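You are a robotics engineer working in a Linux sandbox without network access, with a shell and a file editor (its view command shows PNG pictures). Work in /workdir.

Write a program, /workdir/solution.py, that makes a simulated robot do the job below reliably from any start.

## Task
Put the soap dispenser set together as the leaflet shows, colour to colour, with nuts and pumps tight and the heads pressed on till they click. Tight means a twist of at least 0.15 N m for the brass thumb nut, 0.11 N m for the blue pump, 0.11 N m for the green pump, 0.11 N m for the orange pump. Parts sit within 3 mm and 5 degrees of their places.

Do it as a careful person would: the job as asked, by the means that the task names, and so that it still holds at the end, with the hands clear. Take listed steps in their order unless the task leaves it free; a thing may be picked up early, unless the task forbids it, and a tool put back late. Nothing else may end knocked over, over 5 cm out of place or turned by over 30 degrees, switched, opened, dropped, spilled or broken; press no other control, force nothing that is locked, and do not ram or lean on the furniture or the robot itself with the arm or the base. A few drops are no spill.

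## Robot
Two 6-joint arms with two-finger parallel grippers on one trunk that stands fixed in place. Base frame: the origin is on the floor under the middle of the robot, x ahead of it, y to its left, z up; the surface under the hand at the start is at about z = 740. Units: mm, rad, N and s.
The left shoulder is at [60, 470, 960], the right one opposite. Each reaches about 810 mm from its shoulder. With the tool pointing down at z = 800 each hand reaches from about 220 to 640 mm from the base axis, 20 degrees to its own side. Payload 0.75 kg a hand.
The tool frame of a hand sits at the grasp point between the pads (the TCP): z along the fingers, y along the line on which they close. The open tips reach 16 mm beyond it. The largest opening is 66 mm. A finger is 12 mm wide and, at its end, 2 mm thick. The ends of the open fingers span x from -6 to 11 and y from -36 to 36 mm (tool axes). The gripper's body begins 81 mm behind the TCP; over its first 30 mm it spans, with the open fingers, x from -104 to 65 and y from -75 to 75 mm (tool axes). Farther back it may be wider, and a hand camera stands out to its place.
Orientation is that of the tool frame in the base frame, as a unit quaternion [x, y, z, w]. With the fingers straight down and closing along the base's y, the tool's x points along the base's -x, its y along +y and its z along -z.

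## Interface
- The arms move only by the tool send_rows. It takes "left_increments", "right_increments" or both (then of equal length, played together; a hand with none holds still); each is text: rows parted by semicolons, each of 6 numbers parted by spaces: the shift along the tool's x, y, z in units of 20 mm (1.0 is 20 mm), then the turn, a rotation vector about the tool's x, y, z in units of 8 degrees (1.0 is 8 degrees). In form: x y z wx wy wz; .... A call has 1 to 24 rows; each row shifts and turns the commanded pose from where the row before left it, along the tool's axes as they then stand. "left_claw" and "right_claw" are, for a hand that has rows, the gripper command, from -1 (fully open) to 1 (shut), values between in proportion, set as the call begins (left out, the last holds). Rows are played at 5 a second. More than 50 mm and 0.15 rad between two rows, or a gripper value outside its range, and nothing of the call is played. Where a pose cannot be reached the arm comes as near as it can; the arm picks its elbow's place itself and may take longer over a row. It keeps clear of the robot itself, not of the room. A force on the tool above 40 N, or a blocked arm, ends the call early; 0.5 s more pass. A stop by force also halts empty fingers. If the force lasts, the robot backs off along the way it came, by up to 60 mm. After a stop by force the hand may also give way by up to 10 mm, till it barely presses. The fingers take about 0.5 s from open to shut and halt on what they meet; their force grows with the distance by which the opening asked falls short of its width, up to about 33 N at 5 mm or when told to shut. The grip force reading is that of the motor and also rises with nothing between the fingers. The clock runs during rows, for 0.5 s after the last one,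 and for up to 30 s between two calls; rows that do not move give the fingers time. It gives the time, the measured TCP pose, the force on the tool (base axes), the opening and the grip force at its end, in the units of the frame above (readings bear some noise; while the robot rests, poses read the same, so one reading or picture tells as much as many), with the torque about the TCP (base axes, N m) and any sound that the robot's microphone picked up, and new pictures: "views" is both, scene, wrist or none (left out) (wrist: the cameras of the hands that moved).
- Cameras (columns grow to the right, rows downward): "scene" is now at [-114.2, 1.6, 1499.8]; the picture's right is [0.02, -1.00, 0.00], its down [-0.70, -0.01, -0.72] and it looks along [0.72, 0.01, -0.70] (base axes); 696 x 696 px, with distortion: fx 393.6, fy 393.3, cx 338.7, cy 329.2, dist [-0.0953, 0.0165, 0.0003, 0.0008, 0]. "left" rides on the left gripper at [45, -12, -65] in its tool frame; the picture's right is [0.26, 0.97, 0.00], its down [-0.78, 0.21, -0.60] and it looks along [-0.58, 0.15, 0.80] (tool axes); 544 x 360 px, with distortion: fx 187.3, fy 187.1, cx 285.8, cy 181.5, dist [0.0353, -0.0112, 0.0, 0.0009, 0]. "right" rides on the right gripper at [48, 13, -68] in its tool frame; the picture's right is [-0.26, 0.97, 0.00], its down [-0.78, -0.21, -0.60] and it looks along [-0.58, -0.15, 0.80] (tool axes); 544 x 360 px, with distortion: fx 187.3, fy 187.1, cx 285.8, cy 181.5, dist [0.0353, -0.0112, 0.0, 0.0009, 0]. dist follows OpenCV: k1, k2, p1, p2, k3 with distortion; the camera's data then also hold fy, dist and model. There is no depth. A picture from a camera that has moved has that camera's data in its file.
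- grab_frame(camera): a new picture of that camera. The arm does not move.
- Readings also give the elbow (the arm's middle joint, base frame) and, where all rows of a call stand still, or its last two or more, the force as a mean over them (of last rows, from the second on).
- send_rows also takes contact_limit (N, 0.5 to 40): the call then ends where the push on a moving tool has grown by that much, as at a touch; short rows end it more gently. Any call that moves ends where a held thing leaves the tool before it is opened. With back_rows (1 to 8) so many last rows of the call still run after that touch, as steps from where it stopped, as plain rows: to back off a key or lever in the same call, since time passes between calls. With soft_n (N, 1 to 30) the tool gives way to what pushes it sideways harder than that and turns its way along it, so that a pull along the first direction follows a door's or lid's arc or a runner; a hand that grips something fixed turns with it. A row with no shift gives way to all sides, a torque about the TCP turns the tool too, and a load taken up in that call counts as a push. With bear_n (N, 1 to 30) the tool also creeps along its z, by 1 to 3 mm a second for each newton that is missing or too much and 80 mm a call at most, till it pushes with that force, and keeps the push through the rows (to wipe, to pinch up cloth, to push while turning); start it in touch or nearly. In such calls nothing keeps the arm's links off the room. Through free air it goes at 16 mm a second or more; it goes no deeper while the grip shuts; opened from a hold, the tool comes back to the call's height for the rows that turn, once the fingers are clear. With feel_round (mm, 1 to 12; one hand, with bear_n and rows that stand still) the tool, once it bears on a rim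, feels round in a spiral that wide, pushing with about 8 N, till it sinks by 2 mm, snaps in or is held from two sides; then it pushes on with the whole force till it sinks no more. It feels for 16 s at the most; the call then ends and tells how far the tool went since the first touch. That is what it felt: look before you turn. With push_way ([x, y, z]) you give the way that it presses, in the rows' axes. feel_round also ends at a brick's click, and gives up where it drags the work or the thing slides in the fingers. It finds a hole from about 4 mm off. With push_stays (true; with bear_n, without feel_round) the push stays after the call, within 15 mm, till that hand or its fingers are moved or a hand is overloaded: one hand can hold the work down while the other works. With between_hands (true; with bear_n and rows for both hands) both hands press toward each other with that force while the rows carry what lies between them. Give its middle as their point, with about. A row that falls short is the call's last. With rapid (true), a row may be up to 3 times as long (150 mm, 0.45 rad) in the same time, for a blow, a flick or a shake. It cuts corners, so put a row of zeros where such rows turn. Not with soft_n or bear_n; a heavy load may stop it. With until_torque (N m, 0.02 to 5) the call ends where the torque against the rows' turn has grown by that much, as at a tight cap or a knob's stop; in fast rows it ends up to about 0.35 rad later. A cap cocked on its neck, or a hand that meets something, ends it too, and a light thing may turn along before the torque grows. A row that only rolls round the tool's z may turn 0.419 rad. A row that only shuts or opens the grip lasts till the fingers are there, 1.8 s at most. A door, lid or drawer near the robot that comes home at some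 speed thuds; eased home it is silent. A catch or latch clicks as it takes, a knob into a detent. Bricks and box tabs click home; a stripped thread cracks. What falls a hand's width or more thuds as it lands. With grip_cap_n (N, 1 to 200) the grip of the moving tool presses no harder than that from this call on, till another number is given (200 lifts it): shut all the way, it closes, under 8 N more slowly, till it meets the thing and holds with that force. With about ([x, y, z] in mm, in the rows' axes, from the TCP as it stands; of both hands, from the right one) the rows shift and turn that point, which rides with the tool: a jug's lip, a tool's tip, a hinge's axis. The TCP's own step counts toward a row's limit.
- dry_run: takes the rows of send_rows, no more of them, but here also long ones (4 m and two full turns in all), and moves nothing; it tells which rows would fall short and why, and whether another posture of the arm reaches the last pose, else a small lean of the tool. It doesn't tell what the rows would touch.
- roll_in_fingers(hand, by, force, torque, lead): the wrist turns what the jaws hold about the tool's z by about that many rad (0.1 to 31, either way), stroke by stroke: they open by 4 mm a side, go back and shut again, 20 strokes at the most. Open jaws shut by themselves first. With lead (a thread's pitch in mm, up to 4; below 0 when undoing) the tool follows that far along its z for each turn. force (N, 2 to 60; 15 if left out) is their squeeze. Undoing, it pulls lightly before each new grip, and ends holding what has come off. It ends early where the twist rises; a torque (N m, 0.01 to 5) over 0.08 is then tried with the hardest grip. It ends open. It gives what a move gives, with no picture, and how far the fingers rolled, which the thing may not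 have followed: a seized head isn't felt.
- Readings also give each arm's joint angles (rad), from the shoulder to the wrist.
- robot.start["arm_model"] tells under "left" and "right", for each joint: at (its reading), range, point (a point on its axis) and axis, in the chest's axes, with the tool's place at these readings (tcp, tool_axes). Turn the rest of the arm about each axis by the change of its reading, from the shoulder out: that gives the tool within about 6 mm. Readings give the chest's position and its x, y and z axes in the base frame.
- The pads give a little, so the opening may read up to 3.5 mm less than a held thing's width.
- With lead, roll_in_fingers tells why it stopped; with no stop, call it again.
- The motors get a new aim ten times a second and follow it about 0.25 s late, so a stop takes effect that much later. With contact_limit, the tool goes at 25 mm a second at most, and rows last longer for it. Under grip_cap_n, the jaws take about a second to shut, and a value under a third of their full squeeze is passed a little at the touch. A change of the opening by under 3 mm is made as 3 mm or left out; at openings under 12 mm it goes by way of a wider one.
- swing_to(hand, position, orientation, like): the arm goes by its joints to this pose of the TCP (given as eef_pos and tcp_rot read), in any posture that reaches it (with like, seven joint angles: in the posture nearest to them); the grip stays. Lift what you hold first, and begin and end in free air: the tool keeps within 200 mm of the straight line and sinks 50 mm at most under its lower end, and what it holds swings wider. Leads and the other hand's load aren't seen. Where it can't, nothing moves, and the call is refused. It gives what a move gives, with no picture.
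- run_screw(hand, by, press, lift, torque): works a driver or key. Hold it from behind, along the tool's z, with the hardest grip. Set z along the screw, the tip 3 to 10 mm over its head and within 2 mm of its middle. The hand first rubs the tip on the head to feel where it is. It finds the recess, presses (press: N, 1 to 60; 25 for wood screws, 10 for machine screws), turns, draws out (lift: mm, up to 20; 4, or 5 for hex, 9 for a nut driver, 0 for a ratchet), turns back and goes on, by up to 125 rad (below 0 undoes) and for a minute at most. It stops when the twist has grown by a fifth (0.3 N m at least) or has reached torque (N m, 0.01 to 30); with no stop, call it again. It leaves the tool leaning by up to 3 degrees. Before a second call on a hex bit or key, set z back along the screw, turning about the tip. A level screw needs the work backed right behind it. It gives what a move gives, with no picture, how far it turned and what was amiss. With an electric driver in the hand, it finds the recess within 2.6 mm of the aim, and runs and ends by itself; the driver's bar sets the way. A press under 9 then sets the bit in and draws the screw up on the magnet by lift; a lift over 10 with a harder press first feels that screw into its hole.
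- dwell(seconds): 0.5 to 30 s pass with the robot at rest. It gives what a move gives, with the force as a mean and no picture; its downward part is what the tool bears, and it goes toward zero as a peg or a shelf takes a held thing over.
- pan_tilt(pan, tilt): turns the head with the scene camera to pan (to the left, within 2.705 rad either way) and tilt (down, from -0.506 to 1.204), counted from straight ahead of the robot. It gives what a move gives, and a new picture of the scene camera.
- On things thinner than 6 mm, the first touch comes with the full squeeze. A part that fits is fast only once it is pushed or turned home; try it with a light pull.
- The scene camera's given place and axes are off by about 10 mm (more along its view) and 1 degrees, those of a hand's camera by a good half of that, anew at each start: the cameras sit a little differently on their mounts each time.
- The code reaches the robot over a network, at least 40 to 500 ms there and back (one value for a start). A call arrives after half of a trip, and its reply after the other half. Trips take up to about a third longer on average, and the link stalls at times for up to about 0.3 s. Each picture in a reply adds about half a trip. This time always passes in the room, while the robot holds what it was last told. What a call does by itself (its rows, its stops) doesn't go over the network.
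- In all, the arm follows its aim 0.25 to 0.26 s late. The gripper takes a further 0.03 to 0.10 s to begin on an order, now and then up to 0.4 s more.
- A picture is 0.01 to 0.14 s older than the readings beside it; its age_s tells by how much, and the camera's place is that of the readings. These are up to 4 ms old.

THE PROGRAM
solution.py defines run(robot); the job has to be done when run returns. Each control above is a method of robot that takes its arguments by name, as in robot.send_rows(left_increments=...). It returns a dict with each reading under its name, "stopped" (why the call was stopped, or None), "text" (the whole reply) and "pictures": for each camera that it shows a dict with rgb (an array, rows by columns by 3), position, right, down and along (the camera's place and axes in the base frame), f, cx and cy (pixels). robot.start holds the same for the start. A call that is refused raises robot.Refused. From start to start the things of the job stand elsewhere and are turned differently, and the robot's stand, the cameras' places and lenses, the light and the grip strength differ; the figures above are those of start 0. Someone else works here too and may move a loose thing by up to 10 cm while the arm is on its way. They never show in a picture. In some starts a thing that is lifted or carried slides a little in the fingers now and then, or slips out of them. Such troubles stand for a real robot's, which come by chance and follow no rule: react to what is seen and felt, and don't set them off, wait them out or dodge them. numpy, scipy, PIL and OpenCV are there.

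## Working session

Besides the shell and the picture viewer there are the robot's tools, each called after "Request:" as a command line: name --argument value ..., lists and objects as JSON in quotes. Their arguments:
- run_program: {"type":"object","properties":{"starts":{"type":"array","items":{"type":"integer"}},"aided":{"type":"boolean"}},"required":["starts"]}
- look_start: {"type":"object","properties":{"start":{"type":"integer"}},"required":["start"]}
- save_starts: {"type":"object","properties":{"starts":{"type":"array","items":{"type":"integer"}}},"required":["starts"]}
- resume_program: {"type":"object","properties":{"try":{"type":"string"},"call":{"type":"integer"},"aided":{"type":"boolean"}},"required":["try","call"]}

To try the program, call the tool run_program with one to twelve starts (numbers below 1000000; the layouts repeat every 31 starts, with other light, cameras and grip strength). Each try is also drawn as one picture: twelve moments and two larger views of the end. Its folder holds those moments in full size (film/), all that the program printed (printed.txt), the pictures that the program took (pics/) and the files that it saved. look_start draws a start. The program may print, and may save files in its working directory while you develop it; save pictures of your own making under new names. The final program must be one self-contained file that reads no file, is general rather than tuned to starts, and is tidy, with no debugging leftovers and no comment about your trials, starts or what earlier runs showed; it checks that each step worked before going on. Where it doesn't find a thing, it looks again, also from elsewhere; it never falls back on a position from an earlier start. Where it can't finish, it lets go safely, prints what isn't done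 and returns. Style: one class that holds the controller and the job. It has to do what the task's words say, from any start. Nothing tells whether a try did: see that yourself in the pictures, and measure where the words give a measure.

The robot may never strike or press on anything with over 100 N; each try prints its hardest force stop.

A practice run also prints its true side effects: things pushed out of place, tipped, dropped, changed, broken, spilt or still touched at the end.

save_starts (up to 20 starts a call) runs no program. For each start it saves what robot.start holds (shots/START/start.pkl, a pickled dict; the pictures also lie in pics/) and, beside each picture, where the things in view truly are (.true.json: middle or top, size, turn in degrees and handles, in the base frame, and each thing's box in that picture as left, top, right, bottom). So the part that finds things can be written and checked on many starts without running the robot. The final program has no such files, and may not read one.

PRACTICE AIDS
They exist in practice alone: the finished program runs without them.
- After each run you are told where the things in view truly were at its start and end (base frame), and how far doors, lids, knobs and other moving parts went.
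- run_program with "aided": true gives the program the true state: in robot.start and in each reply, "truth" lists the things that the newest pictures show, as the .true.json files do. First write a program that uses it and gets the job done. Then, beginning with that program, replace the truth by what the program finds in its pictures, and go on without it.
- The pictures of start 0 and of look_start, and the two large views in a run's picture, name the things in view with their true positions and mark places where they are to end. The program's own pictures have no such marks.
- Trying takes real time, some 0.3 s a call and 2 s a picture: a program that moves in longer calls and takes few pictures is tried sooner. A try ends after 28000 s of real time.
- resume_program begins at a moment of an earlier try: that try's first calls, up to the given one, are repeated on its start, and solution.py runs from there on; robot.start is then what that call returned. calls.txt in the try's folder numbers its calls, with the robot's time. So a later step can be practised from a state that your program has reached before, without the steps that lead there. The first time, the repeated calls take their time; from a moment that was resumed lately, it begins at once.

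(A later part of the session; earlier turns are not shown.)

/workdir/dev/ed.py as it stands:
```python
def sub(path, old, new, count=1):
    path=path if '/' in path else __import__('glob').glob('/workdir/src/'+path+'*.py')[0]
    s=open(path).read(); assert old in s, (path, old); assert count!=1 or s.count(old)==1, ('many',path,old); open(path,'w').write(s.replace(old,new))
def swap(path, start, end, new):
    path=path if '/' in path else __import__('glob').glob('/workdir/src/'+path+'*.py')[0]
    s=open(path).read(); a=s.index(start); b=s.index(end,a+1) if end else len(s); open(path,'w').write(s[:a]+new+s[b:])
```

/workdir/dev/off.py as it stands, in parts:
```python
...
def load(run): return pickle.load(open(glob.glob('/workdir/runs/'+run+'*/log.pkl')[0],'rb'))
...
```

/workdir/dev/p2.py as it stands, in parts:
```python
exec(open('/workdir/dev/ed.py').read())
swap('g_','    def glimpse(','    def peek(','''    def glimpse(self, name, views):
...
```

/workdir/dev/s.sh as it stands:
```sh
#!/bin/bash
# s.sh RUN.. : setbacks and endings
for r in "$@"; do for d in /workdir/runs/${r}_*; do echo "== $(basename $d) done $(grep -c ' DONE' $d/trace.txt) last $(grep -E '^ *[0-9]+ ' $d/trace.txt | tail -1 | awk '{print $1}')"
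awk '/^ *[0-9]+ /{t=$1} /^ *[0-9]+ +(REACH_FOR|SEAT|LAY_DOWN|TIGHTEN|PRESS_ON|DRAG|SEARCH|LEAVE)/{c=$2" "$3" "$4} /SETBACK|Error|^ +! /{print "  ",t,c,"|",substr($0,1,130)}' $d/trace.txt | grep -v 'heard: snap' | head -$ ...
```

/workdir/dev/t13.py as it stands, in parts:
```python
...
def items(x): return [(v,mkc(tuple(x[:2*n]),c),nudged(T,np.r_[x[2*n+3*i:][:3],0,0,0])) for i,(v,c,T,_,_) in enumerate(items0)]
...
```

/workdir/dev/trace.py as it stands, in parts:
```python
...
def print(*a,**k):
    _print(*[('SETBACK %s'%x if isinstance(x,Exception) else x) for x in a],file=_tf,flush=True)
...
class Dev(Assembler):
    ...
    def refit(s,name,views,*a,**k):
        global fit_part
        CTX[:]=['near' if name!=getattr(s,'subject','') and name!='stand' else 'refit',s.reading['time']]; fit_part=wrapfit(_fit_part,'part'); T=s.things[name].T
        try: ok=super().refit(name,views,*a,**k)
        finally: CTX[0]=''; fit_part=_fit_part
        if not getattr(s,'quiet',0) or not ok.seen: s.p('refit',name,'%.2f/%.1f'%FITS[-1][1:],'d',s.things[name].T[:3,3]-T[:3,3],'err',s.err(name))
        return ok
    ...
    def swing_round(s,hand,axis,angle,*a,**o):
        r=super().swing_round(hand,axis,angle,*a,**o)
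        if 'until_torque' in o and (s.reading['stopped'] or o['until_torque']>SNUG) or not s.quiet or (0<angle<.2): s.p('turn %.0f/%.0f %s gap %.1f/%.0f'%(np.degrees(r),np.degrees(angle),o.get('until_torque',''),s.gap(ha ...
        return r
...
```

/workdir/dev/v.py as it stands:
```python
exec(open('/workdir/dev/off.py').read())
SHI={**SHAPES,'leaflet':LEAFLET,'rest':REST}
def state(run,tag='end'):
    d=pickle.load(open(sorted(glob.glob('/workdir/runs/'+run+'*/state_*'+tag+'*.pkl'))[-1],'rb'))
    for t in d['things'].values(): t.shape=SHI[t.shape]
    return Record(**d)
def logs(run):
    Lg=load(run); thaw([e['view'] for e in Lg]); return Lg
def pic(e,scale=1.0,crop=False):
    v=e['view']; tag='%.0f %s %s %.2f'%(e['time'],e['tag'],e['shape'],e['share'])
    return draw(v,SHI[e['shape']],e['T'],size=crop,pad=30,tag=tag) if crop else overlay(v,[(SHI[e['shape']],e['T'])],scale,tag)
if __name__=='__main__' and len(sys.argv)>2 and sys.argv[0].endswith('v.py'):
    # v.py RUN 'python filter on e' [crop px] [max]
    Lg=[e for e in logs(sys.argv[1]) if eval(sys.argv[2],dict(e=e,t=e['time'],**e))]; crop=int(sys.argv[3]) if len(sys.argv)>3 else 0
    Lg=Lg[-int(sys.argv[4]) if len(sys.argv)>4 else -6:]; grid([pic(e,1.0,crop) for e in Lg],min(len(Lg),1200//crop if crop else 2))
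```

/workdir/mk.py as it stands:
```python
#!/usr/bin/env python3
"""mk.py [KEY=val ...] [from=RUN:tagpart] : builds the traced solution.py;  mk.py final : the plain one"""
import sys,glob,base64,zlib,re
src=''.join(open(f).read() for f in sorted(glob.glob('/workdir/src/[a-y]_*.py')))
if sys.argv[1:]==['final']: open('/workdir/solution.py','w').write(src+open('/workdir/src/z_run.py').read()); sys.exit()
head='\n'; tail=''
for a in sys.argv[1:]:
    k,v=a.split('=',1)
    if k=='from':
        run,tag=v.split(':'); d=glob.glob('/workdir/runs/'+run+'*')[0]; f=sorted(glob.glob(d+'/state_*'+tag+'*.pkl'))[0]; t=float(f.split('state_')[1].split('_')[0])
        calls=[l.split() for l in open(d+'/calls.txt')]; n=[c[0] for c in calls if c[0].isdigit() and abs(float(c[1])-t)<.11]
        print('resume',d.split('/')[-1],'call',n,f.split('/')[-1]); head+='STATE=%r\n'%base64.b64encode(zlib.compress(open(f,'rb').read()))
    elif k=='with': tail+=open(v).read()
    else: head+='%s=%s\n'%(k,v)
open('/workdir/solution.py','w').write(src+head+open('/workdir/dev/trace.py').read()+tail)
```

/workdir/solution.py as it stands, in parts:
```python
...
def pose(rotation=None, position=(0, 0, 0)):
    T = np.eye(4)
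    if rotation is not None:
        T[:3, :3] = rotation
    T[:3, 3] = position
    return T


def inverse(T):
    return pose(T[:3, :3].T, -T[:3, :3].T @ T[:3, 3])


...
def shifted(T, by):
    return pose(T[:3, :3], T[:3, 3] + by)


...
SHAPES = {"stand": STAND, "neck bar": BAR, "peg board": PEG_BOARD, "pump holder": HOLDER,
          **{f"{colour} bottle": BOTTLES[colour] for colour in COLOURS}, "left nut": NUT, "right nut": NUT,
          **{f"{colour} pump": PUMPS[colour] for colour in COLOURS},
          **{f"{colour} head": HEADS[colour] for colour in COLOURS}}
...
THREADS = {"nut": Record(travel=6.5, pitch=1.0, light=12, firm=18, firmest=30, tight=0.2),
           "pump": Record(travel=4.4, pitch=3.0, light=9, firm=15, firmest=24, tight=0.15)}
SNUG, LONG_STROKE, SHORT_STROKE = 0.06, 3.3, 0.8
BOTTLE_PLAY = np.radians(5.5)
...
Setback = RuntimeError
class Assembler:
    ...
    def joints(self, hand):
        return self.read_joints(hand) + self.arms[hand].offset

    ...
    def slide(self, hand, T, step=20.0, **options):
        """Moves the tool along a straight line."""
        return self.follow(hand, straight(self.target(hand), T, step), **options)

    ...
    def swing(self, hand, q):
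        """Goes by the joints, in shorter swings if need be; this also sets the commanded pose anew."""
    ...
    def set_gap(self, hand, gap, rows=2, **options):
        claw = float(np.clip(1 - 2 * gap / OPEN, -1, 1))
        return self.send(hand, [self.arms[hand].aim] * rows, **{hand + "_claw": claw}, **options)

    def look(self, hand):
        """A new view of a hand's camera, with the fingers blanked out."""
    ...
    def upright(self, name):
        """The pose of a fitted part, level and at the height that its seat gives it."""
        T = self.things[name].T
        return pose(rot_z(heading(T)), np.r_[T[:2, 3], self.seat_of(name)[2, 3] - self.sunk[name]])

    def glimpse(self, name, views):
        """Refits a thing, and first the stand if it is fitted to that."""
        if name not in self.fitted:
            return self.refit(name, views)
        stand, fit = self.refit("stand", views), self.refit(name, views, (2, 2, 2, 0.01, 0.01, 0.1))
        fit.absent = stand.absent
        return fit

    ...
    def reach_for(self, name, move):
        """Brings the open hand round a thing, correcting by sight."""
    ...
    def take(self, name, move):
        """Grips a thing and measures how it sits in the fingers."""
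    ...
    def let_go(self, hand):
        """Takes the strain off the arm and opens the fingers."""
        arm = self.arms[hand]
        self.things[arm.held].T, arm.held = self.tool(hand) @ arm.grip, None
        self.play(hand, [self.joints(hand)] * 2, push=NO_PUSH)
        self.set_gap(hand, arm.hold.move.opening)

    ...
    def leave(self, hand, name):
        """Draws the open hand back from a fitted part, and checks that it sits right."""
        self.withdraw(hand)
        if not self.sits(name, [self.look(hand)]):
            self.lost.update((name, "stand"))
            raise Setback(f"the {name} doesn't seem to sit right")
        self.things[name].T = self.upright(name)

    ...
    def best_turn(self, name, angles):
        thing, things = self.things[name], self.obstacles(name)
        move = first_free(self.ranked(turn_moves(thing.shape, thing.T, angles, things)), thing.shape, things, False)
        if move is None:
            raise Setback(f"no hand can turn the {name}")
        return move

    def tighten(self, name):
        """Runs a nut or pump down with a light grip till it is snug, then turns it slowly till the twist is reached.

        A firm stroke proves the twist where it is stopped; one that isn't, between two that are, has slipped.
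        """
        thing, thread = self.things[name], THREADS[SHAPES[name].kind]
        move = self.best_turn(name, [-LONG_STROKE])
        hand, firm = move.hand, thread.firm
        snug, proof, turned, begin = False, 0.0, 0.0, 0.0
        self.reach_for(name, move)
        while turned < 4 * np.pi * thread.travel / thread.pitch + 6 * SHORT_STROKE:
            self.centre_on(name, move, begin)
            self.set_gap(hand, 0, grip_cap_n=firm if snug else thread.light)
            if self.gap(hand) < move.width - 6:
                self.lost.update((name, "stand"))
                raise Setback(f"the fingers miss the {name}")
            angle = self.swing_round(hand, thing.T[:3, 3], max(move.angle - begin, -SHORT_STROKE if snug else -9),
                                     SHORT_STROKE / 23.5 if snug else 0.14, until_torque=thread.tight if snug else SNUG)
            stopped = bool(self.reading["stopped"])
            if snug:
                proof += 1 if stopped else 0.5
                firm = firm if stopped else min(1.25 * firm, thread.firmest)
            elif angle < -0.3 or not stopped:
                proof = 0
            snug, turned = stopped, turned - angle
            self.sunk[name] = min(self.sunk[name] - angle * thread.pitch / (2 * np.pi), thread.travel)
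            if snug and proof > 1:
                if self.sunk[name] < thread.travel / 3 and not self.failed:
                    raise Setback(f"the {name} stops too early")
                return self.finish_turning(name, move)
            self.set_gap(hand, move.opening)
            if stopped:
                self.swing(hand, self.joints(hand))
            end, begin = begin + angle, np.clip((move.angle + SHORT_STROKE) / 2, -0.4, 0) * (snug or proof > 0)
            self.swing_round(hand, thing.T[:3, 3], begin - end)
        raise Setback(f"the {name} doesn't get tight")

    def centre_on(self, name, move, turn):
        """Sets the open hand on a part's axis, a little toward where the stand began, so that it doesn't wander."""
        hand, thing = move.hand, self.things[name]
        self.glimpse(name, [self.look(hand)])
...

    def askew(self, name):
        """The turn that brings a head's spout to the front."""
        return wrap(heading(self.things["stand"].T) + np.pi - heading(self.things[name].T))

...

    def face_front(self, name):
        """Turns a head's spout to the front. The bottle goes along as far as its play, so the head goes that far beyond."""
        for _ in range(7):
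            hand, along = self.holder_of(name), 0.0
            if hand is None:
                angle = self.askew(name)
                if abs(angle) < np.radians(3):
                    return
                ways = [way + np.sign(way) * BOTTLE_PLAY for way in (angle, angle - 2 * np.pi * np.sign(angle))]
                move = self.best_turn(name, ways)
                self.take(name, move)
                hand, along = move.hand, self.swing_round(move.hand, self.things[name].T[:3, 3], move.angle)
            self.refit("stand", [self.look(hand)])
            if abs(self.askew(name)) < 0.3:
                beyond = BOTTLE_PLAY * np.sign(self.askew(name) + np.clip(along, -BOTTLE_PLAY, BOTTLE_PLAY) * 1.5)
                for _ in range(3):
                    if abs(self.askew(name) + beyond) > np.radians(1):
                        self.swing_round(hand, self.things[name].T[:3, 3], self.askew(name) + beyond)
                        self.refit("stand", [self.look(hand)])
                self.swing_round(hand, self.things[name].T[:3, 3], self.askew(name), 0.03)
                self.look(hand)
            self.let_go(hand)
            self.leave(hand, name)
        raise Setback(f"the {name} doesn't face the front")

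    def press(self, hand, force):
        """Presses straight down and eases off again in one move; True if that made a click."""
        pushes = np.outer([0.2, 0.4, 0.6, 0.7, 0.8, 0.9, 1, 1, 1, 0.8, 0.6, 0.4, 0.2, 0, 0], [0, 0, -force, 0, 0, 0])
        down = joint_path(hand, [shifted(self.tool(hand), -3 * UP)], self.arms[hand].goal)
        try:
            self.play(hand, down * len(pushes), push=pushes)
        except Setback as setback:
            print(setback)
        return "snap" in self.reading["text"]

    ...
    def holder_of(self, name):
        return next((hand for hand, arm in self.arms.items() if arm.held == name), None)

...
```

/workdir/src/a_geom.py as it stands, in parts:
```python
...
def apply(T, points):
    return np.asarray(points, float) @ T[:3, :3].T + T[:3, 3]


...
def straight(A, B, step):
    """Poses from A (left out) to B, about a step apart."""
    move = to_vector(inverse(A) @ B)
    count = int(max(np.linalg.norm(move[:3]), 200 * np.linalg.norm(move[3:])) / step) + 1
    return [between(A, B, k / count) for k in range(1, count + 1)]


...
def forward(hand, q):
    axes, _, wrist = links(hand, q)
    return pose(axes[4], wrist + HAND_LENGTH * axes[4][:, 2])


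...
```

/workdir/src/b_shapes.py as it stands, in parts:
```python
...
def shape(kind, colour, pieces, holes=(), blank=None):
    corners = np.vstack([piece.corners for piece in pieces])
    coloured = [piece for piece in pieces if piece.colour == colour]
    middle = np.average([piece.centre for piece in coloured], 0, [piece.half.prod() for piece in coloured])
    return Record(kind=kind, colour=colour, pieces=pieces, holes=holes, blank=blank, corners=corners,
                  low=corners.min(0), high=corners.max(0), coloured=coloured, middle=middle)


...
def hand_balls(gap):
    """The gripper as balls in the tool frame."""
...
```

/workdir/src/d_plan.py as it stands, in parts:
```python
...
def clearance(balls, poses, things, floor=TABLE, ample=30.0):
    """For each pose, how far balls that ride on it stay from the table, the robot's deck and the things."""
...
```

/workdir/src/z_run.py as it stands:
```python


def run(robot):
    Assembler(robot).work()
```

Request:
run_program --starts '[6,9,33,37,32,38]' --aided true

```text
start 6: the program ran to its end; ended at 652 s after 349 calls; force stops 0; side effects: none; picture: runs/051_start6/film.png
truly, at the start (base frame, mm): neck bar middle [334.0, 69.0, 759.0], turned -86.0 degrees; blue dispenser bottle middle [412.0, 304.0, 800.0], turned -85.0 degrees; green dispenser bottle middle [597.0, 354.0, 800.0], turned -62.0 degrees; orange dispenser bottle middle [376.0, 394.0, 800.0], turned -82.0 degrees; brass thumb nut middle [652.0, 192.0, 748.0], turned 113.0 degrees; brass thumb nut middle [544.0, 134.0, 748.0], turned 103.0 degrees; blue pump middle [652.0, -145.0, 754.0], turned 57.0 degrees; blue pump head middle [234.0, -230.0, 751.0], turned -16.0 degrees; green pump middle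 [317.0, -427.0, 754.0], turned 135.0 degrees; green pump head middle [259.0, -402.0, 751.0], turned -20.0 degrees; orange pump middle [491.0, -445.0, 754.0], turned 77.0 degrees; orange pump head middle [381.0, -296.0, 751.0], turned -87.0 degrees; bar rest middle [334.0, 69.0, 748.0], turned -86.0 degrees; dispenser stand middle [468.0, 0.0, 803.0], turned -90.0 degrees; peg board middle [337.0, -283.0, 752.0], turned -95.0 degrees; pump holder middle [546.0, -358.0, 794.0], turned -98.0 degrees
truly, at the end (base frame, mm): neck bar middle [468.0, 0.0, 850.0], turned -90.0 degrees; blue dispenser bottle middle [412.0, 304.0, 800.0], turned -85.0 degrees; green dispenser bottle middle [597.0, 354.0, 800.0], turned -62.0 degrees; orange dispenser bottle middle [468.0, -84.0, 810.0], turned -89.0 degrees; brass thumb nut middle [652.0, 192.0, 748.0], turned 113.0 degrees; blue pump middle [652.0, -145.0, 754.0], turned 57.0 degrees; blue pump head middle [234.0, -230.0, 751.0], turned -16.0 degrees; green pump middle [317.0, -427.0, 754.0], turned 135.0 degrees; green pump head middle [259.0, -402.0, 751.0], turned -20.0 degrees; orange pump middle [468.0, -84.0, 826.0], turned 112.0 degrees; orange pump head middle [457.0, -85.0, 894.0], turned -91.0 degrees; pump holder middle [546.0, -358.0, 794.0], turned -98.0 degrees
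4 done; real 668

start 9: the program ran to its end; ended at 764 s after 433 calls; force stops 0; side effects: none; picture: runs/051_start9/film.png
truly, at the start (base frame, mm): neck bar middle [315.0, 107.0, 759.0], turned -90.0 degrees; blue dispenser bottle middle [219.0, 492.0, 800.0], turned 68.0 degrees; green dispenser bottle middle [237.0, 324.0, 800.0], turned -26.0 degrees; orange dispenser bottle middle [324.0, 446.0, 800.0], turned 67.0 degrees; brass thumb nut middle [316.0, 330.0, 748.0], turned 111.0 degrees; blue pump middle [533.0, -161.0, 754.0], turned -134.0 degrees; blue pump head middle [511.0, -283.0, 751.0], turned -179.0 degrees; green pump middle [524.0, -17.0, 754.0], turned 52.0 degrees; green pump head middle [411.0, -438.0, 751.0], turned 101.0 degrees; orange pump middle [393.0, -189.0, 754.0], turned 69.0 degrees; orange pump head middle [321.0, -392.0, 751.0], turned -29.0 degrees; bar rest middle [315.0, 107.0, 748.0], turned -90.0 degrees; dispenser stand middle [418.0, 50.0, 803.0], turned -90.0 degrees; pump holder middle [438.0, -270.0, 794.0], turned -90.0 degrees; peg board middle [298.0, -260.0, 752.0], turned -90.0 degrees; leaflet middle [716.0, 19.0, 873.0], turned -90.0 degrees
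truly, at the end (base frame, mm): neck bar middle [418.0, 49.0, 850.0], turned -90.0 degrees; blue dispenser bottle middle [219.0, 492.0, 800.0], turned 68.0 degrees; green dispenser bottle middle [237.0, 324.0, 800.0], turned -26.0 degrees; orange dispenser bottle middle [418.0, -34.0, 810.0], turned -90.0 degrees; brass thumb nut middle [316.0, 330.0, 748.0], turned 111.0 degrees; brass thumb nut middle [204.0, 83.0, 748.0], turned 166.0 degrees; blue pump middle [533.0, -161.0, 754.0], turned -134.0 degrees; green pump middle [524.0, -17.0, 754.0], turned 52.0 degrees; green pump head middle [411.0, -438.0, 751.0], turned 101.0 degrees; orange pump middle [418.0, -34.0, 826.0], turned -14.0 degrees; orange pump head middle [407.0, -35.0, 894.0], turned -91.0 degrees
4 done; real 779

start 33: the program ran to its end; ended at 748 s after 405 calls; force stops 0; side effects: none; picture: runs/051_start33/film.png
truly, at the start (base frame, mm): neck bar middle [313.0, 50.0, 759.0], turned -90.0 degrees; blue dispenser bottle middle [396.0, 351.0, 800.0], turned 3.0 degrees; green dispenser bottle middle [271.0, 261.0, 800.0], turned -144.0 degrees; orange dispenser bottle middle [270.0, 388.0, 800.0], turned 152.0 degrees; brass thumb nut middle [453.0, 451.0, 748.0], turned -121.0 degrees; brass thumb nut middle [612.0, 96.0, 748.0], turned 17.0 degrees; blue pump middle [545.0, -73.0, 754.0], turned -104.0 degrees; blue pump head middle [264.0, -304.0, 751.0], turned -155.0 degrees; green pump middle [229.0, -151.0, 746.0], turned 72.0 degrees; green pump head middle [408.0, -237.0, 751.0], turned 3.0 degrees; orange pump middle [378.0, -113.0, 755.0], turned -130.0 degrees; orange pump head middle [386.0, 111.0, 751.0], turned -102.0 degrees; peg board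 middle [348.0, -260.0, 752.0], turned -90.0 degrees; pump holder middle [488.0, -270.0, 794.0], turned -90.0 degrees; bar rest middle [313.0, 50.0, 748.0], turned -90.0 degrees; dispenser stand middle [468.0, 50.0, 803.0], turned -90.0 degrees
truly, at the end (base frame, mm): neck bar middle [469.0, 50.0, 850.0], turned -90.0 degrees; blue dispenser bottle middle [396.0, 351.0, 800.0], turned 3.0 degrees; green dispenser bottle middle [271.0, 261.0, 800.0], turned -144.0 degrees; orange dispenser bottle middle [468.0, -34.0, 810.0], turned -89.0 degrees; brass thumb nut middle [453.0, 451.0, 748.0], turned -121.0 degrees; brass thumb nut middle [612.0, 96.0, 748.0], turned 17.0 degrees; blue pump middle [545.0, -73.0, 754.0], turned -104.0 degrees; blue pump head middle [264.0, -304.0, 751.0], turned -155.0 degrees; green pump middle [229.0, -151.0, 746.0], turned 72.0 degrees; green pump head middle [408.0, -237.0, 751.0], turned 3.0 degrees; orange pump middle [468.0, -34.0, 826.0], turned 95.0 degrees; orange pump head middle [457.0, -35.0, 894.0], turned -91.0 degrees
4 done; real 768

start 37: the program ran to its end; ended at 1143 s after 576 calls; force stops 0; side effects: none; picture: runs/051_start37/film.png
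truly, at the start (base frame, mm): neck bar middle [334.0, 69.0, 759.0], turned -86.0 degrees; blue dispenser bottle middle [412.0, 304.0, 800.0], turned -85.0 degrees; green dispenser bottle middle [597.0, 354.0, 800.0], turned -62.0 degrees; orange dispenser bottle middle [376.0, 394.0, 800.0], turned -82.0 degrees; brass thumb nut middle [652.0, 192.0, 748.0], turned 113.0 degrees; brass thumb nut middle [544.0, 134.0, 748.0], turned 103.0 degrees; blue pump middle [652.0, -145.0, 754.0], turned 57.0 degrees; blue pump head middle [234.0, -230.0, 751.0], turned -16.0 degrees; green pump middle [317.0, -427.0, 754.0], turned 135.0 degrees; green pump head middle [259.0, -402.0, 751.0], turned -20.0 degrees; orange pump middle [491.0, -445.0, 754.0], turned 77.0 degrees; orange pump head middle [381.0, -296.0, 751.0], turned -87.0 degrees; bar rest middle [334.0, 69.0, 748.0], turned -86.0 degrees; dispenser stand middle [468.0, 0.0, 803.0], turned -90.0 degrees; peg board middle [337.0, -283.0, 752.0], turned -95.0 degrees
truly, at the end (base frame, mm): neck bar middle [467.0, 1.0, 850.0], turned -90.0 degrees; blue dispenser bottle middle [468.0, 87.0, 810.0], turned -91.0 degrees; green dispenser bottle middle [597.0, 354.0, 800.0], turned -62.0 degrees; orange dispenser bottle middle [376.0, 394.0, 800.0], turned -82.0 degrees; brass thumb nut middle [652.0, 192.0, 748.0], turned 113.0 degrees; brass thumb nut middle [544.0, 134.0, 748.0], turned 103.0 degrees; blue pump middle [468.0, 87.0, 826.0], turned 21.0 degrees; blue pump head middle [457.0, 86.0, 894.0], turned -89.0 degrees; green pump middle [317.0, -427.0, 754.0], turned 135.0 degrees; green pump head middle [259.0, -402.0, 751.0], turned -20.0 degrees; orange pump middle [491.0, -445.0, 754.0],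 turned 77.0 degrees; orange pump head middle [381.0, -296.0, 751.0], turned -87.0 degrees; pump holder middle [546.0, -358.0, 794.0], turned -98.0 degrees
4 done; real 1157

start 32: the program ran to its end; ended at 908 s after 457 calls; force stops 0; side effects: none; picture: runs/051_start32/film.png
truly, at the start (base frame, mm): neck bar middle [312.0, 213.0, 759.0], turned -93.0 degrees; blue dispenser bottle middle [466.0, 618.0, 800.0], turned -50.0 degrees; green dispenser bottle middle [600.0, 184.0, 800.0], turned -137.0 degrees; orange dispenser bottle middle [297.0, 453.0, 800.0], turned 111.0 degrees; brass thumb nut middle [384.0, 433.0, 748.0], turned -123.0 degrees; brass thumb nut middle [460.0, 496.0, 748.0], turned -165.0 degrees; blue pump middle [363.0, 80.0, 754.0], turned 106.0 degrees; blue pump head middle [579.0, 6.0, 751.0], turned -129.0 degrees; green pump middle [551.0, -62.0, 754.0], turned -143.0 degrees; green pump head middle [373.0, -166.0, 751.0], turned -20.0 degrees; orange pump middle [430.0, -138.0, 754.0], turned 173.0 degrees; orange pump head middle [363.0, -350.0, 751.0], turned 133.0 degrees; peg board middle [331.0, -98.0, 752.0], turned -93.0 degrees; dispenser stand middle [468.0, 100.0, 803.0], turned -90.0 degrees; pump holder middle [504.0, -235.0, 794.0], turned -92.0 degrees; bar rest middle [312.0, 213.0, 748.0], turned -93.0 degrees
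truly, at the end (base frame, mm): neck bar middle [467.0, 99.0, 850.0], turned -90.0 degrees; blue dispenser bottle middle [466.0, 618.0, 800.0], turned -50.0 degrees; green dispenser bottle middle [468.0, 101.0, 810.0], turned -91.0 degrees; orange dispenser bottle middle [297.0, 453.0, 800.0], turned 111.0 degrees; brass thumb nut middle [384.0, 433.0, 748.0], turned -123.0 degrees; brass thumb nut middle [460.0, 496.0, 748.0], turned -165.0 degrees; blue pump middle [363.0, 80.0, 754.0], turned 106.0 degrees; blue pump head middle [541.0, 175.0, 751.0], turned -152.0 degrees; green pump middle [468.0, 101.0, 826.0], turned 5.0 degrees; green pump head middle [456.0, 100.0, 894.0], turned -91.0 degrees; orange pump middle [430.0, -138.0, 754.0], turned 173.0 degrees; orange pump head middle [363.0, -350.0, 751.0], turned 133.0 degrees
4 done; real 871

start 38: the program ran to its end; ended at 716 s after 447 calls; force stops 0; side effects: none; picture: runs/051_start38/film.png
truly, at the start (base frame, mm): neck bar middle [306.0, 121.0, 759.0], turned -87.0 degrees; blue dispenser bottle middle [453.0, 447.0, 800.0], turned 136.0 degrees; green dispenser bottle middle [593.0, 78.0, 800.0], turned -62.0 degrees; orange dispenser bottle middle [355.0, 352.0, 800.0], turned -169.0 degrees; brass thumb nut middle [464.0, 348.0, 748.0], turned 1.0 degrees; brass thumb nut middle [619.0, 342.0, 748.0], turned -168.0 degrees; blue pump middle [532.0, -212.0, 754.0], turned -21.0 degrees; blue pump head middle [567.0, -298.0, 751.0], turned 28.0 degrees; green pump middle [478.0, -476.0, 754.0], turned -104.0 degrees; green pump head middle [300.0, -293.0, 763.0], turned -175.0 degrees; orange pump middle [598.0, -20.0, 754.0], turned 0.0 degrees; orange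 pump head middle [233.0, -28.0, 751.0], turned -170.0 degrees; bar rest middle [306.0, 121.0, 748.0], turned -87.0 degrees; dispenser stand middle [468.0, 50.0, 803.0], turned -90.0 degrees; peg board middle [306.0, -210.0, 752.0], turned -95.0 degrees; pump holder middle [466.0, -324.0, 794.0], turned -79.0 degrees
truly, at the end (base frame, mm): neck bar middle [468.0, 49.0, 850.0], turned -90.0 degrees; blue dispenser bottle middle [467.0, 136.0, 810.0], turned 88.0 degrees; green dispenser bottle middle [593.0, 78.0, 800.0], turned -62.0 degrees; orange dispenser bottle middle [355.0, 352.0, 800.0], turned -169.0 degrees; brass thumb nut middle [464.0, 348.0, 748.0], turned 1.0 degrees; brass thumb nut middle [619.0, 342.0, 748.0], turned -168.0 degrees; blue pump middle [467.0, 136.0, 826.0], turned -122.0 degrees; blue pump head middle [456.0, 135.0, 894.0], turned -90.0 degrees; green pump middle [478.0, -476.0, 754.0], turned -104.0 degrees; green pump head middle [300.0, -293.0, 763.0], turned -175.0 degrees; orange pump middle [598.0, -20.0, 754.0], turned 0.0 degrees; orange pump head middle [233.0, -28.0, 751.0], turned -170.0 degrees; pump holder middle [466.0, -324.0, 794.0], turned -79.0 degrees
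4 done; real 717
```

```bash
cd /workdir; N=6 dev/s.sh 051; for s in 6 9 32 33 37 38; do echo == $s; grep -E "found|DONE .* head|PRESS " runs/051_start$s/trace.txt | cut -c1-100 | sed 's/  */ /g' | tr '\n' '|'; echo; grep tilted runs/051_start$s/trace.txt | sed 's/.*tilt \([0-9]*\) stand.*pump/\1\//' | tr -d ' ' | tr '\n' ' '; echo; done; awk '/SEAT .* head/{n=1} n' runs/051_start38/trace.txt | cut -c1-120 | sed 's/  */ /g' | grep -v "refit stand" | head -30
```

```text
== 051_start32 done 4 last 904
   403 REACH_FOR green pump | SETBACK there is no room to take the green pump that way
== 051_start33 done 4 last 744
== 051_start37 done 4 last 1139
   245 REACH_FOR blue bottle | SETBACK the blue bottle isn't as it was
   698 REACH_FOR blue pump | SETBACK the blue pump doesn't get tight
   979 REACH_FOR blue head | SETBACK the blue head isn't as it was
== 051_start38 done 4 last 713
   296 REACH_FOR blue pump | SETBACK there is no room to take the blue pump that way
   308 REACH_FOR blue pump | SETBACK there is no room to take the blue pump that way
== 051_start6 done 4 last 648
== 051_start9 done 4 last 760
   324 REACH_FOR orange pump | SETBACK there is no room to take the orange pump that way
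== 6
 547 found orange head [ 4.9 6.1 -0.5] l29/29| 582 PRESS right 25| 602 DONE orange head [-12. 0. 154.] yaw -1.0 tilt 2 stand [468.0, 0.0] -90.0 bottle -86.0 real 60|
5/2 3/1 10/3 3/1 8/2 2/1 8/2 2/1 4/0 
== 9
 416 found orange pump [ 1. -1.3 -1.2] l89/88| 661 found orange head [ 1.6 -0.8 0. ] l29/29| 695 PRESS right 25| 712 DONE orange head [-11. 1. 154.] yaw -2.0 tilt 2 stand [418.0, 50.0] -90.0 bottle -91.0 real 7|
6/1 2/1 9/2 2/0 8/2 1/0 7/1 1/1 5/0 
== 32
 479 found green pump [2.9 2.3 0.1] l89/88| 763 found green head [ 1.9 -0.3 2.2] l29/29| 802 PRESS left 25| 822 DONE green head [-11. 0. 154.] yaw 0.0 tilt 2 stand [468.0, 100.0] -90.0 bottle -90.0 real 79|
9/3 1/1 7/2 1/1 7/2 1/1 7/2 1/1 4/0 
== 33
 402 found orange pump [-0.7 0.8 -0.4] l88/88| 635 found orange head [-0.4 0.5 -1.2] l29/29| 672 PRESS right 25| 676 PRESS right 30| 696 DONE orange head [-11. 1. 153.] yaw -1.0 tilt 2 stand [468.0, 50.0] -90.0 bottle -91.0 real 7|
7/2 2/1 8/2 1/1 7/2 1/1 7/2 1/1 5/0 
== 37
 266 found blue bottle [5.7 4.5 0.1] l0/0| 417 found blue pump [ 5.3 3.4 -1.5] l89/88| 969 found blue head [ 5.4 2.9 -0.3] l29/29|1004 found blue head [ 5.5 2.9 -0.3] l29/29|1069 PRESS left 25|1089 DONE blue head [-12. -1. 153.] yaw 2.0 tilt 1 stand [468.0, 1.0] -90.0 bottle -89.0 real 1102|
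7/2 1/1 9/2 1/1 6/1 2/1 7/2 1/1 5/0 
== 38
 383 found blue pump [-6.1 -2.3 1.5] l89/88| 622 found blue head [-6.6 -1.1 1.6] l29/29| 659 PRESS left 25| 674 DONE blue head [-11. 0. 153.] yaw 1.0 tilt 0 stand [468.0, 50.0] -90.0 bottle 89.0 real 662|
7/3 0/0 8/2 0/1 8/2 0/1 6/1 2/2 5/0 
 645 SEAT blue head left c1 w26 tilt10 e1.26
 650 grip 0.74/0.6 gap 24.3 d [ 0.3 -0.2 0.1] [ 0. 0. -0.] err [-1.6 1.6 -2.1] l1/1
 650 refit blue pump 0.77/0.0 d [ 0.4 -1.8 -0.9] err [-3.2 -0.4 -1.6] l0/0
 652 grip 0.67/0.6 gap 24.3 d [-0.1 -0. -0.4] [-0. -1. 0.] err [-2.2 0.9 -1.5] l0/1
 652 refit blue pump 0.85/0.1 d [ 0.1 -0.2 -0.5] err [-3. -0.3 -2.8] l0/0
 654 peck [1.2 6.5 2.4]
 658 peck [ 0.3 0.7 -1.6]
 659 PRESS_ON blue head
 659 PRESS left 25
 ! heard: snap
 664 FACE_FRONT blue head
 664 grip 0.56/0.8 gap 24.3 d [ 0.2 0. -0.2] [-1. -1. 0.] err [-2.7 1.1 -1.2] l1/1
 665 turn -6/-6 gap 24.3/33 [-14. 2. 154.] yaw -3.0 tilt 1 stand [468.0, 50.0] -90.0 85.0
 666 grip 0.60/0.8 gap 24.3 d [-0. 0.1 0.1] [-0. 0. -0.] err [-2.2 0.3 -2.2] l1/1
 667 turn 5/5 gap 24.3/33 [-13. 0. 154.] yaw 0.0 tilt 1 stand [468.0, 50.0] -90.0 89.0
 668 grip 0.57/0.8 gap 24.3 d [ 0. -0. 0.] [0. 0. 0.] err [-2.4 1.1 -1.5] l1/1
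 670 LEAVE left blue head
 674 refit blue head 0.72/0.0 d [ 2.9 -2.3 -2.8] err [-1.8 0.3 -2.7] l1/0
 674 DONE blue head [-11. 0. 153.] yaw 1.0 tilt 0 stand [468.0, 50.0] -90.0 bottle 89.0 real 662
 674 REACH_FOR blue head left c2 w26 tilt0 e1.07 turn-17
 677 refit blue head 0.77/0.1 d [-1.3 0.6 -0.8] err [-3.4 -0.2 -0.6] l0/0
 679 refit blue head 0.83/0.0 d [ 0. -0. -0.2] err [-3.3 -0.3 -0.3] l0/0
 684 grip 0.66/0.0 gap 24.3 d [-0.2 0.3 -0.2] [ 0. 0. -0.] err [-3.1 0.7 -0.1] l1/0
 686 grip 0.66/0.0 gap 24.3 d [0. 0.1 0.1] [ 0. 0. -0.] err [-3.7 0.1 -0.5] l7/7
 686 tilted 0 0.14 [-12. -5. 155.] yaw 1.0 tilt 7 stand [468.0, 50.0] -90.0 pump 3
 689 grip 0.66/-0.0 gap 24.3 d [ 0. -0.1 -0.3] [-0. -0. 0.] err [-3.8 0.8 -0.4] l1/0
 689 tilted 0 0 [-11. -1. 154.] yaw 1.0 tilt 0 stand [468.0, 50.0] -90.0 pump 0
 692 grip 0.69/-0.1 gap 24.3 d [ 0. -0.1 -0.1] [-0. -0. 0.] err [-3.8 -0.3 -0.6] l8/8
 692 tilted 0 -0.14 [ -9. 4. 155.] yaw 1.0 tilt 8 stand [468.0, 50.0] -90.0 pump 2
 694 grip 0.67/-0.0 gap 24.3 d [-0. 0.1 0.1] [ 0. -0. -0.] err [-3.6 0.4 -0.6] l1/0
```

```bash
cd /workdir && awk '/FACE_FRONT/{n=1} /DONE .* head/{n=0} n' runs/051_start6/trace.txt | cut -c1-120 | sed 's/  */ /g' | grep -E "turn|REACH"; awk '/TIGHTEN blue pump/{n++} n>=1' runs/051_start37/trace.txt | grep -E "turn|TIGHT|DONE|SETB" | head -32 | cut -c1-120 | sed 's/  */ /g;s/stand.*\]//'
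cat > dev/t32.py <<'E'
exec(open('/workdir/dev/v.py').read().split("if __name__")[0])
for s,k in ((32,0),(38,0),(38,1),(9,0)):
    f=sorted(glob.glob('/workdir/runs/051_start%d/state_*recover*'%s))[k]
    d=Record(**pickle.load(open(f,'rb'))); m=d.failed[-1]
    for t in d.things.values(): t.shape=SHI[t.shape]
    n=min(d.things,key=lambda n:np.abs(d.things[n].T-m.T).sum()); th=d.things[n]
    for lab,T in(('plan',m.T),('now',th.T)):
        way=np.array(straight(forward(m.hand,d.arms[m.hand].goal),T@m.grasp,8)); B=hand_balls(m.opening)
        print(s,n,m.width,lab,'floor %.1f'%clearance(B,way,[]).min(),{k:round(float(c),1) for k,t in d.things.items() if (c:=clearance(B,way,[t],floor=0).min())<4},'low %.1f'%apply(T,th.shape.corners)[:,2].min())
E
python dev/t32.py
```

```text
 590 turn -6/-6 gap 24.4/33 [-15. 0. 155.] yaw -6.0 tilt 2 stand [468.0, 0.0] -90.0 -91.0
 593 turn 6/6 gap 24.4/32 [-15. -1. 154.] yaw 0.0 tilt 2 stand [468.0, 0.0] -90.0 -85.0
 487 TIGHTEN blue pump
 487 REACH_FOR blue pump left c5 w30 tilt30 e0.76 turn-189
 619 turn -18/-189 0.06 gap 29.9/8 [ 0. 0. 89.] yaw 110.0 tilt 1  -90.0 -93.0
 630 turn -7/-46 0.15 gap 28.9/15 [ 0. -1. 87.] yaw 107.0 tilt 1  -90.0 -95.0
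 633 turn 7/7 gap 41.8/0 [-1. 0. 86.] yaw 108.0 tilt 0  -90.0 -95.0
 645 turn -46/-46 0.15 gap 26.5/15 [-3. 2. 88.] yaw 106.0 tilt 4  -90.0 -96.0
 680 turn -56/-189 0.06 gap 25.8/8 [-3. 2. 88.] yaw 108.0 tilt 6  -90.0 -95.0
 698 turn -46/-46 0.15 gap 26.5/18 [-3. 2. 87.] yaw 106.0 tilt 3  -90.0 -96.0
SETBACK the blue pump doesn't get tight
 728 TIGHTEN blue pump
 728 REACH_FOR blue pump left c8 w30 tilt30 e1.11 turn-170
 749 turn -43/-170 0.06 gap 26.9/8 [-3. 2. 88.] yaw 110.0 tilt 5  -90.0 -93.0
 759 turn -4/-46 0.15 gap 29.6/13 [ 0. -1. 86.] yaw 108.0 tilt 1  -90.0 -95.0
 762 turn 4/4 gap 41.8/0 [-1. 0. 86.] yaw 108.0 tilt 0  -90.0 -95.0
 775 turn -46/-46 0.15 gap 27.5/14 [-3. 3. 87.] yaw 106.0 tilt 4  -90.0 -97.0
 785 turn -19/-147 0.06 gap 28.9/9 [-2. 1. 88.] yaw 110.0 tilt 1  -90.0 -93.0
 795 turn -4/-46 0.15 gap 29.2/16 [-1. 0. 86.] yaw 107.0 tilt 1  -90.0 -96.0
 798 turn 4/4 gap 42.5/0 [-1. 0. 86.] yaw 107.0 tilt 1  -90.0 -95.0
 814 turn -46/-46 0.15 gap 27.5/18 [-3. 3. 87.] yaw 106.0 tilt 4  -90.0 -97.0
 842 turn -24/-170 0.06 gap 29.2/6 [-3. 2. 88.] yaw 113.0 tilt 3  -90.0 -89.0
 846 turn 1/1 gap 42.2/0 [ 0. 0. 86.] yaw 113.0 tilt 0  -90.0 -89.0
 857 turn -46/-46 0.15 gap 27.5/19 [-3. 3. 87.] yaw 106.0 tilt 4  -90.0 -97.0
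 885 turn -25/-170 0.06 gap 28.6/9 [-3. 2. 89.] yaw 110.0 tilt 3  -90.0 -93.0
 888 turn 2/2 gap 42.5/0 [ 0. 0. 86.] yaw 111.0 tilt 0  -90.0 -92.0
 894 turn -5/-46 0.15 gap 29.2/22 [ 0. 0. 86.] yaw 107.0 tilt 1  -90.0 -96.0
 898 turn 5/5 gap 42.5/0 [ 0. 0. 86.] yaw 107.0 tilt 1  -90.0 -96.0
 904 turn -3/-46 0.15 gap 29.2/22 [ 0. -1. 87.] yaw 106.0 tilt 1  -90.0 -97.0
 906 turn 6/6 gap 29.2/22 [ 1. -1. 87.] yaw 111.0 tilt 1  -90.0 -91.0
 912 DONE blue pump [ 1. -1. 86.] yaw 111.0 tilt 0  -90.0 bottle -91.0 real 926
SETBACK the blue head isn't as it was
1077 turn 7/7 gap 22.8/33 [-12. -2. 154.] yaw 7.0 tilt 1  -90.0 -84.0
1081 turn -5/-5 gap 22.8/33 [-13. -1. 153.] yaw 3.0 tilt 1  -90.0 -89.0
32 green pump 4 plan floor 5.4 {} low 740.6
32 green pump 4 now floor 0.4 {'green head': -3.9} low 738.1
38 blue pump 30 plan floor 3.3 {'pump holder': 3.1} low 736.5
38 blue pump 30 now floor 3.1 {'pump holder': -0.2} low 735.9
38 blue pump 12 plan floor 2.7 {'pump holder': 3.1, 'blue pump': 2.9} low 735.9
38 blue pump 12 now floor 3.5 {'pump holder': -1.4, 'blue pump': 2.6} low 736.6
9 orange pump 12 plan floor 3.4 {'pump holder': 3.3, 'orange pump': 1.8} low 739.4
9 orange pump 12 now floor 1.8 {'neck bar': -0.4, 'pump holder': 1.3, 'orange pump': 2.2} low 737.9
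```

```bash
cd /workdir && cat > dev/p3.py <<'E'
exec(open('/workdir/dev/ed.py').read())
swap('g_','    def tighten(','    def askew(','''    def tighten(self, name):
        """Runs a nut or pump down with a light grip till it is snug, then turns it firmly till it twice holds the twist."""
        thing, thread = self.things[name], THREADS[SHAPES[name].kind]
        move = self.best_turn(name, [-LONG_STROKE])
        hand, firm = move.hand, thread.firm
        snug, proofs, turned = False, 0, 0.0
        self.reach_for(name, move)
        while turned < 4 * np.pi * thread.travel / thread.pitch + 6 * SHORT_STROKE:
            self.centre_on(name, move)
            self.set_gap(hand, 0, grip_cap_n=firm if snug else thread.light)
            gap = self.gap(hand)
            if gap < move.width - 6:
                self.lost.update((name, "stand"))
                raise Setback(f"the fingers miss the {name}")
            angle = self.swing_round(hand, thing.T[:3, 3], max(move.angle, -SHORT_STROKE) if snug else move.angle,
                                     SHORT_STROKE / 23.5 if snug else 0.14, until_torque=thread.tight if snug else SNUG)
            stopped, turned = bool(self.reading["stopped"]), turned - angle
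            self.sunk[name] = min(self.sunk[name] - angle * thread.pitch / (2 * np.pi), thread.travel)
            far_down = self.sunk[name] > 0.8 * thread.travel
            held = stopped or (far_down and self.gap(hand) < gap - 1.2)
            if snug and not stopped:
                firm = min(1.25 * firm, thread.firmest)
            proofs = proofs + held if snug else 0
            snug = held or (snug and far_down)
            self.set_gap(hand, move.opening)
            if stopped:
                self.swing(hand, self.joints(hand))
            if proofs == 2:
                if self.sunk[name] < thread.travel / 3 and not self.failed:
                    raise Setback(f"the {name} stops too early")
                self.fast.add(name)
                self.sunk[name] = thread.travel
                return self.leave(hand, name)
            self.swing_round(hand, thing.T[:3, 3], -angle)
        raise Setback(f"the {name} doesn't get tight")

    def centre_on(self, name, move):
        """Sets the open hand on a part's axis, a little toward where the stand began, so that it doesn't wander."""
        hand, thing = move.hand, self.things[name]
        self.glimpse(name, [self.look(hand)])
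        thing.T = pose(move.T[:3, :3], self.upright(name)[:3, 3])
        home = apply(self.homes["stand"] @ inverse(self.things["stand"].T), thing.T[:3, 3]) - thing.T[:3, 3]
        self.slide(hand, shifted(thing.T @ move.grasp, np.clip(0.2 * home, -1.5, 1.5) * [1, 1, 0]), 5)

''')
swap('g_','    def face_front(','    def press(','''    def face_front(self, name):
        """Turns a head's spout to the front.

        The bottle goes along as far as its play in the well lets it. So the last turns take it to the end of that play,
        and from there to the middle.
        """
        thing = self.things[name]
        for _ in range(7):
            hand = self.holder_of(name)
            if hand is None:
                angle = self.askew(name)
                ways = [way + np.sign(way) * 2 * BOTTLE_PLAY for way in (angle, angle - 2 * np.pi * np.sign(angle))]
                move = self.best_turn(name, ways)
                hand = move.hand
                self.take(name, move)
                self.swing_round(hand, thing.T[:3, 3], move.angle)
            self.refit("stand", [self.look(hand)])
            near = abs(self.askew(name)) < 0.3
            if near:
                side = np.sign(self.askew(name))
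                for beyond in (-1.3 * side * BOTTLE_PLAY, side * BOTTLE_PLAY, 0):
                    self.swing_round(hand, thing.T[:3, 3], self.askew(name) + beyond, 0.04)
                    self.refit("stand", [self.look(hand)])
            self.let_go(hand)
            self.leave(hand, name)
            if near and abs(self.askew(name)) < np.radians(3):
                return
        raise Setback(f"the {name} doesn't face the front")

''')
sub('dev/trace.py',"or (0<angle<.2):","or 0:")
E
python dev/p3.py; ./mk.py TRIES=6 && python -c "exec(open('solution.py').read())"
```

```text
(no output)
```

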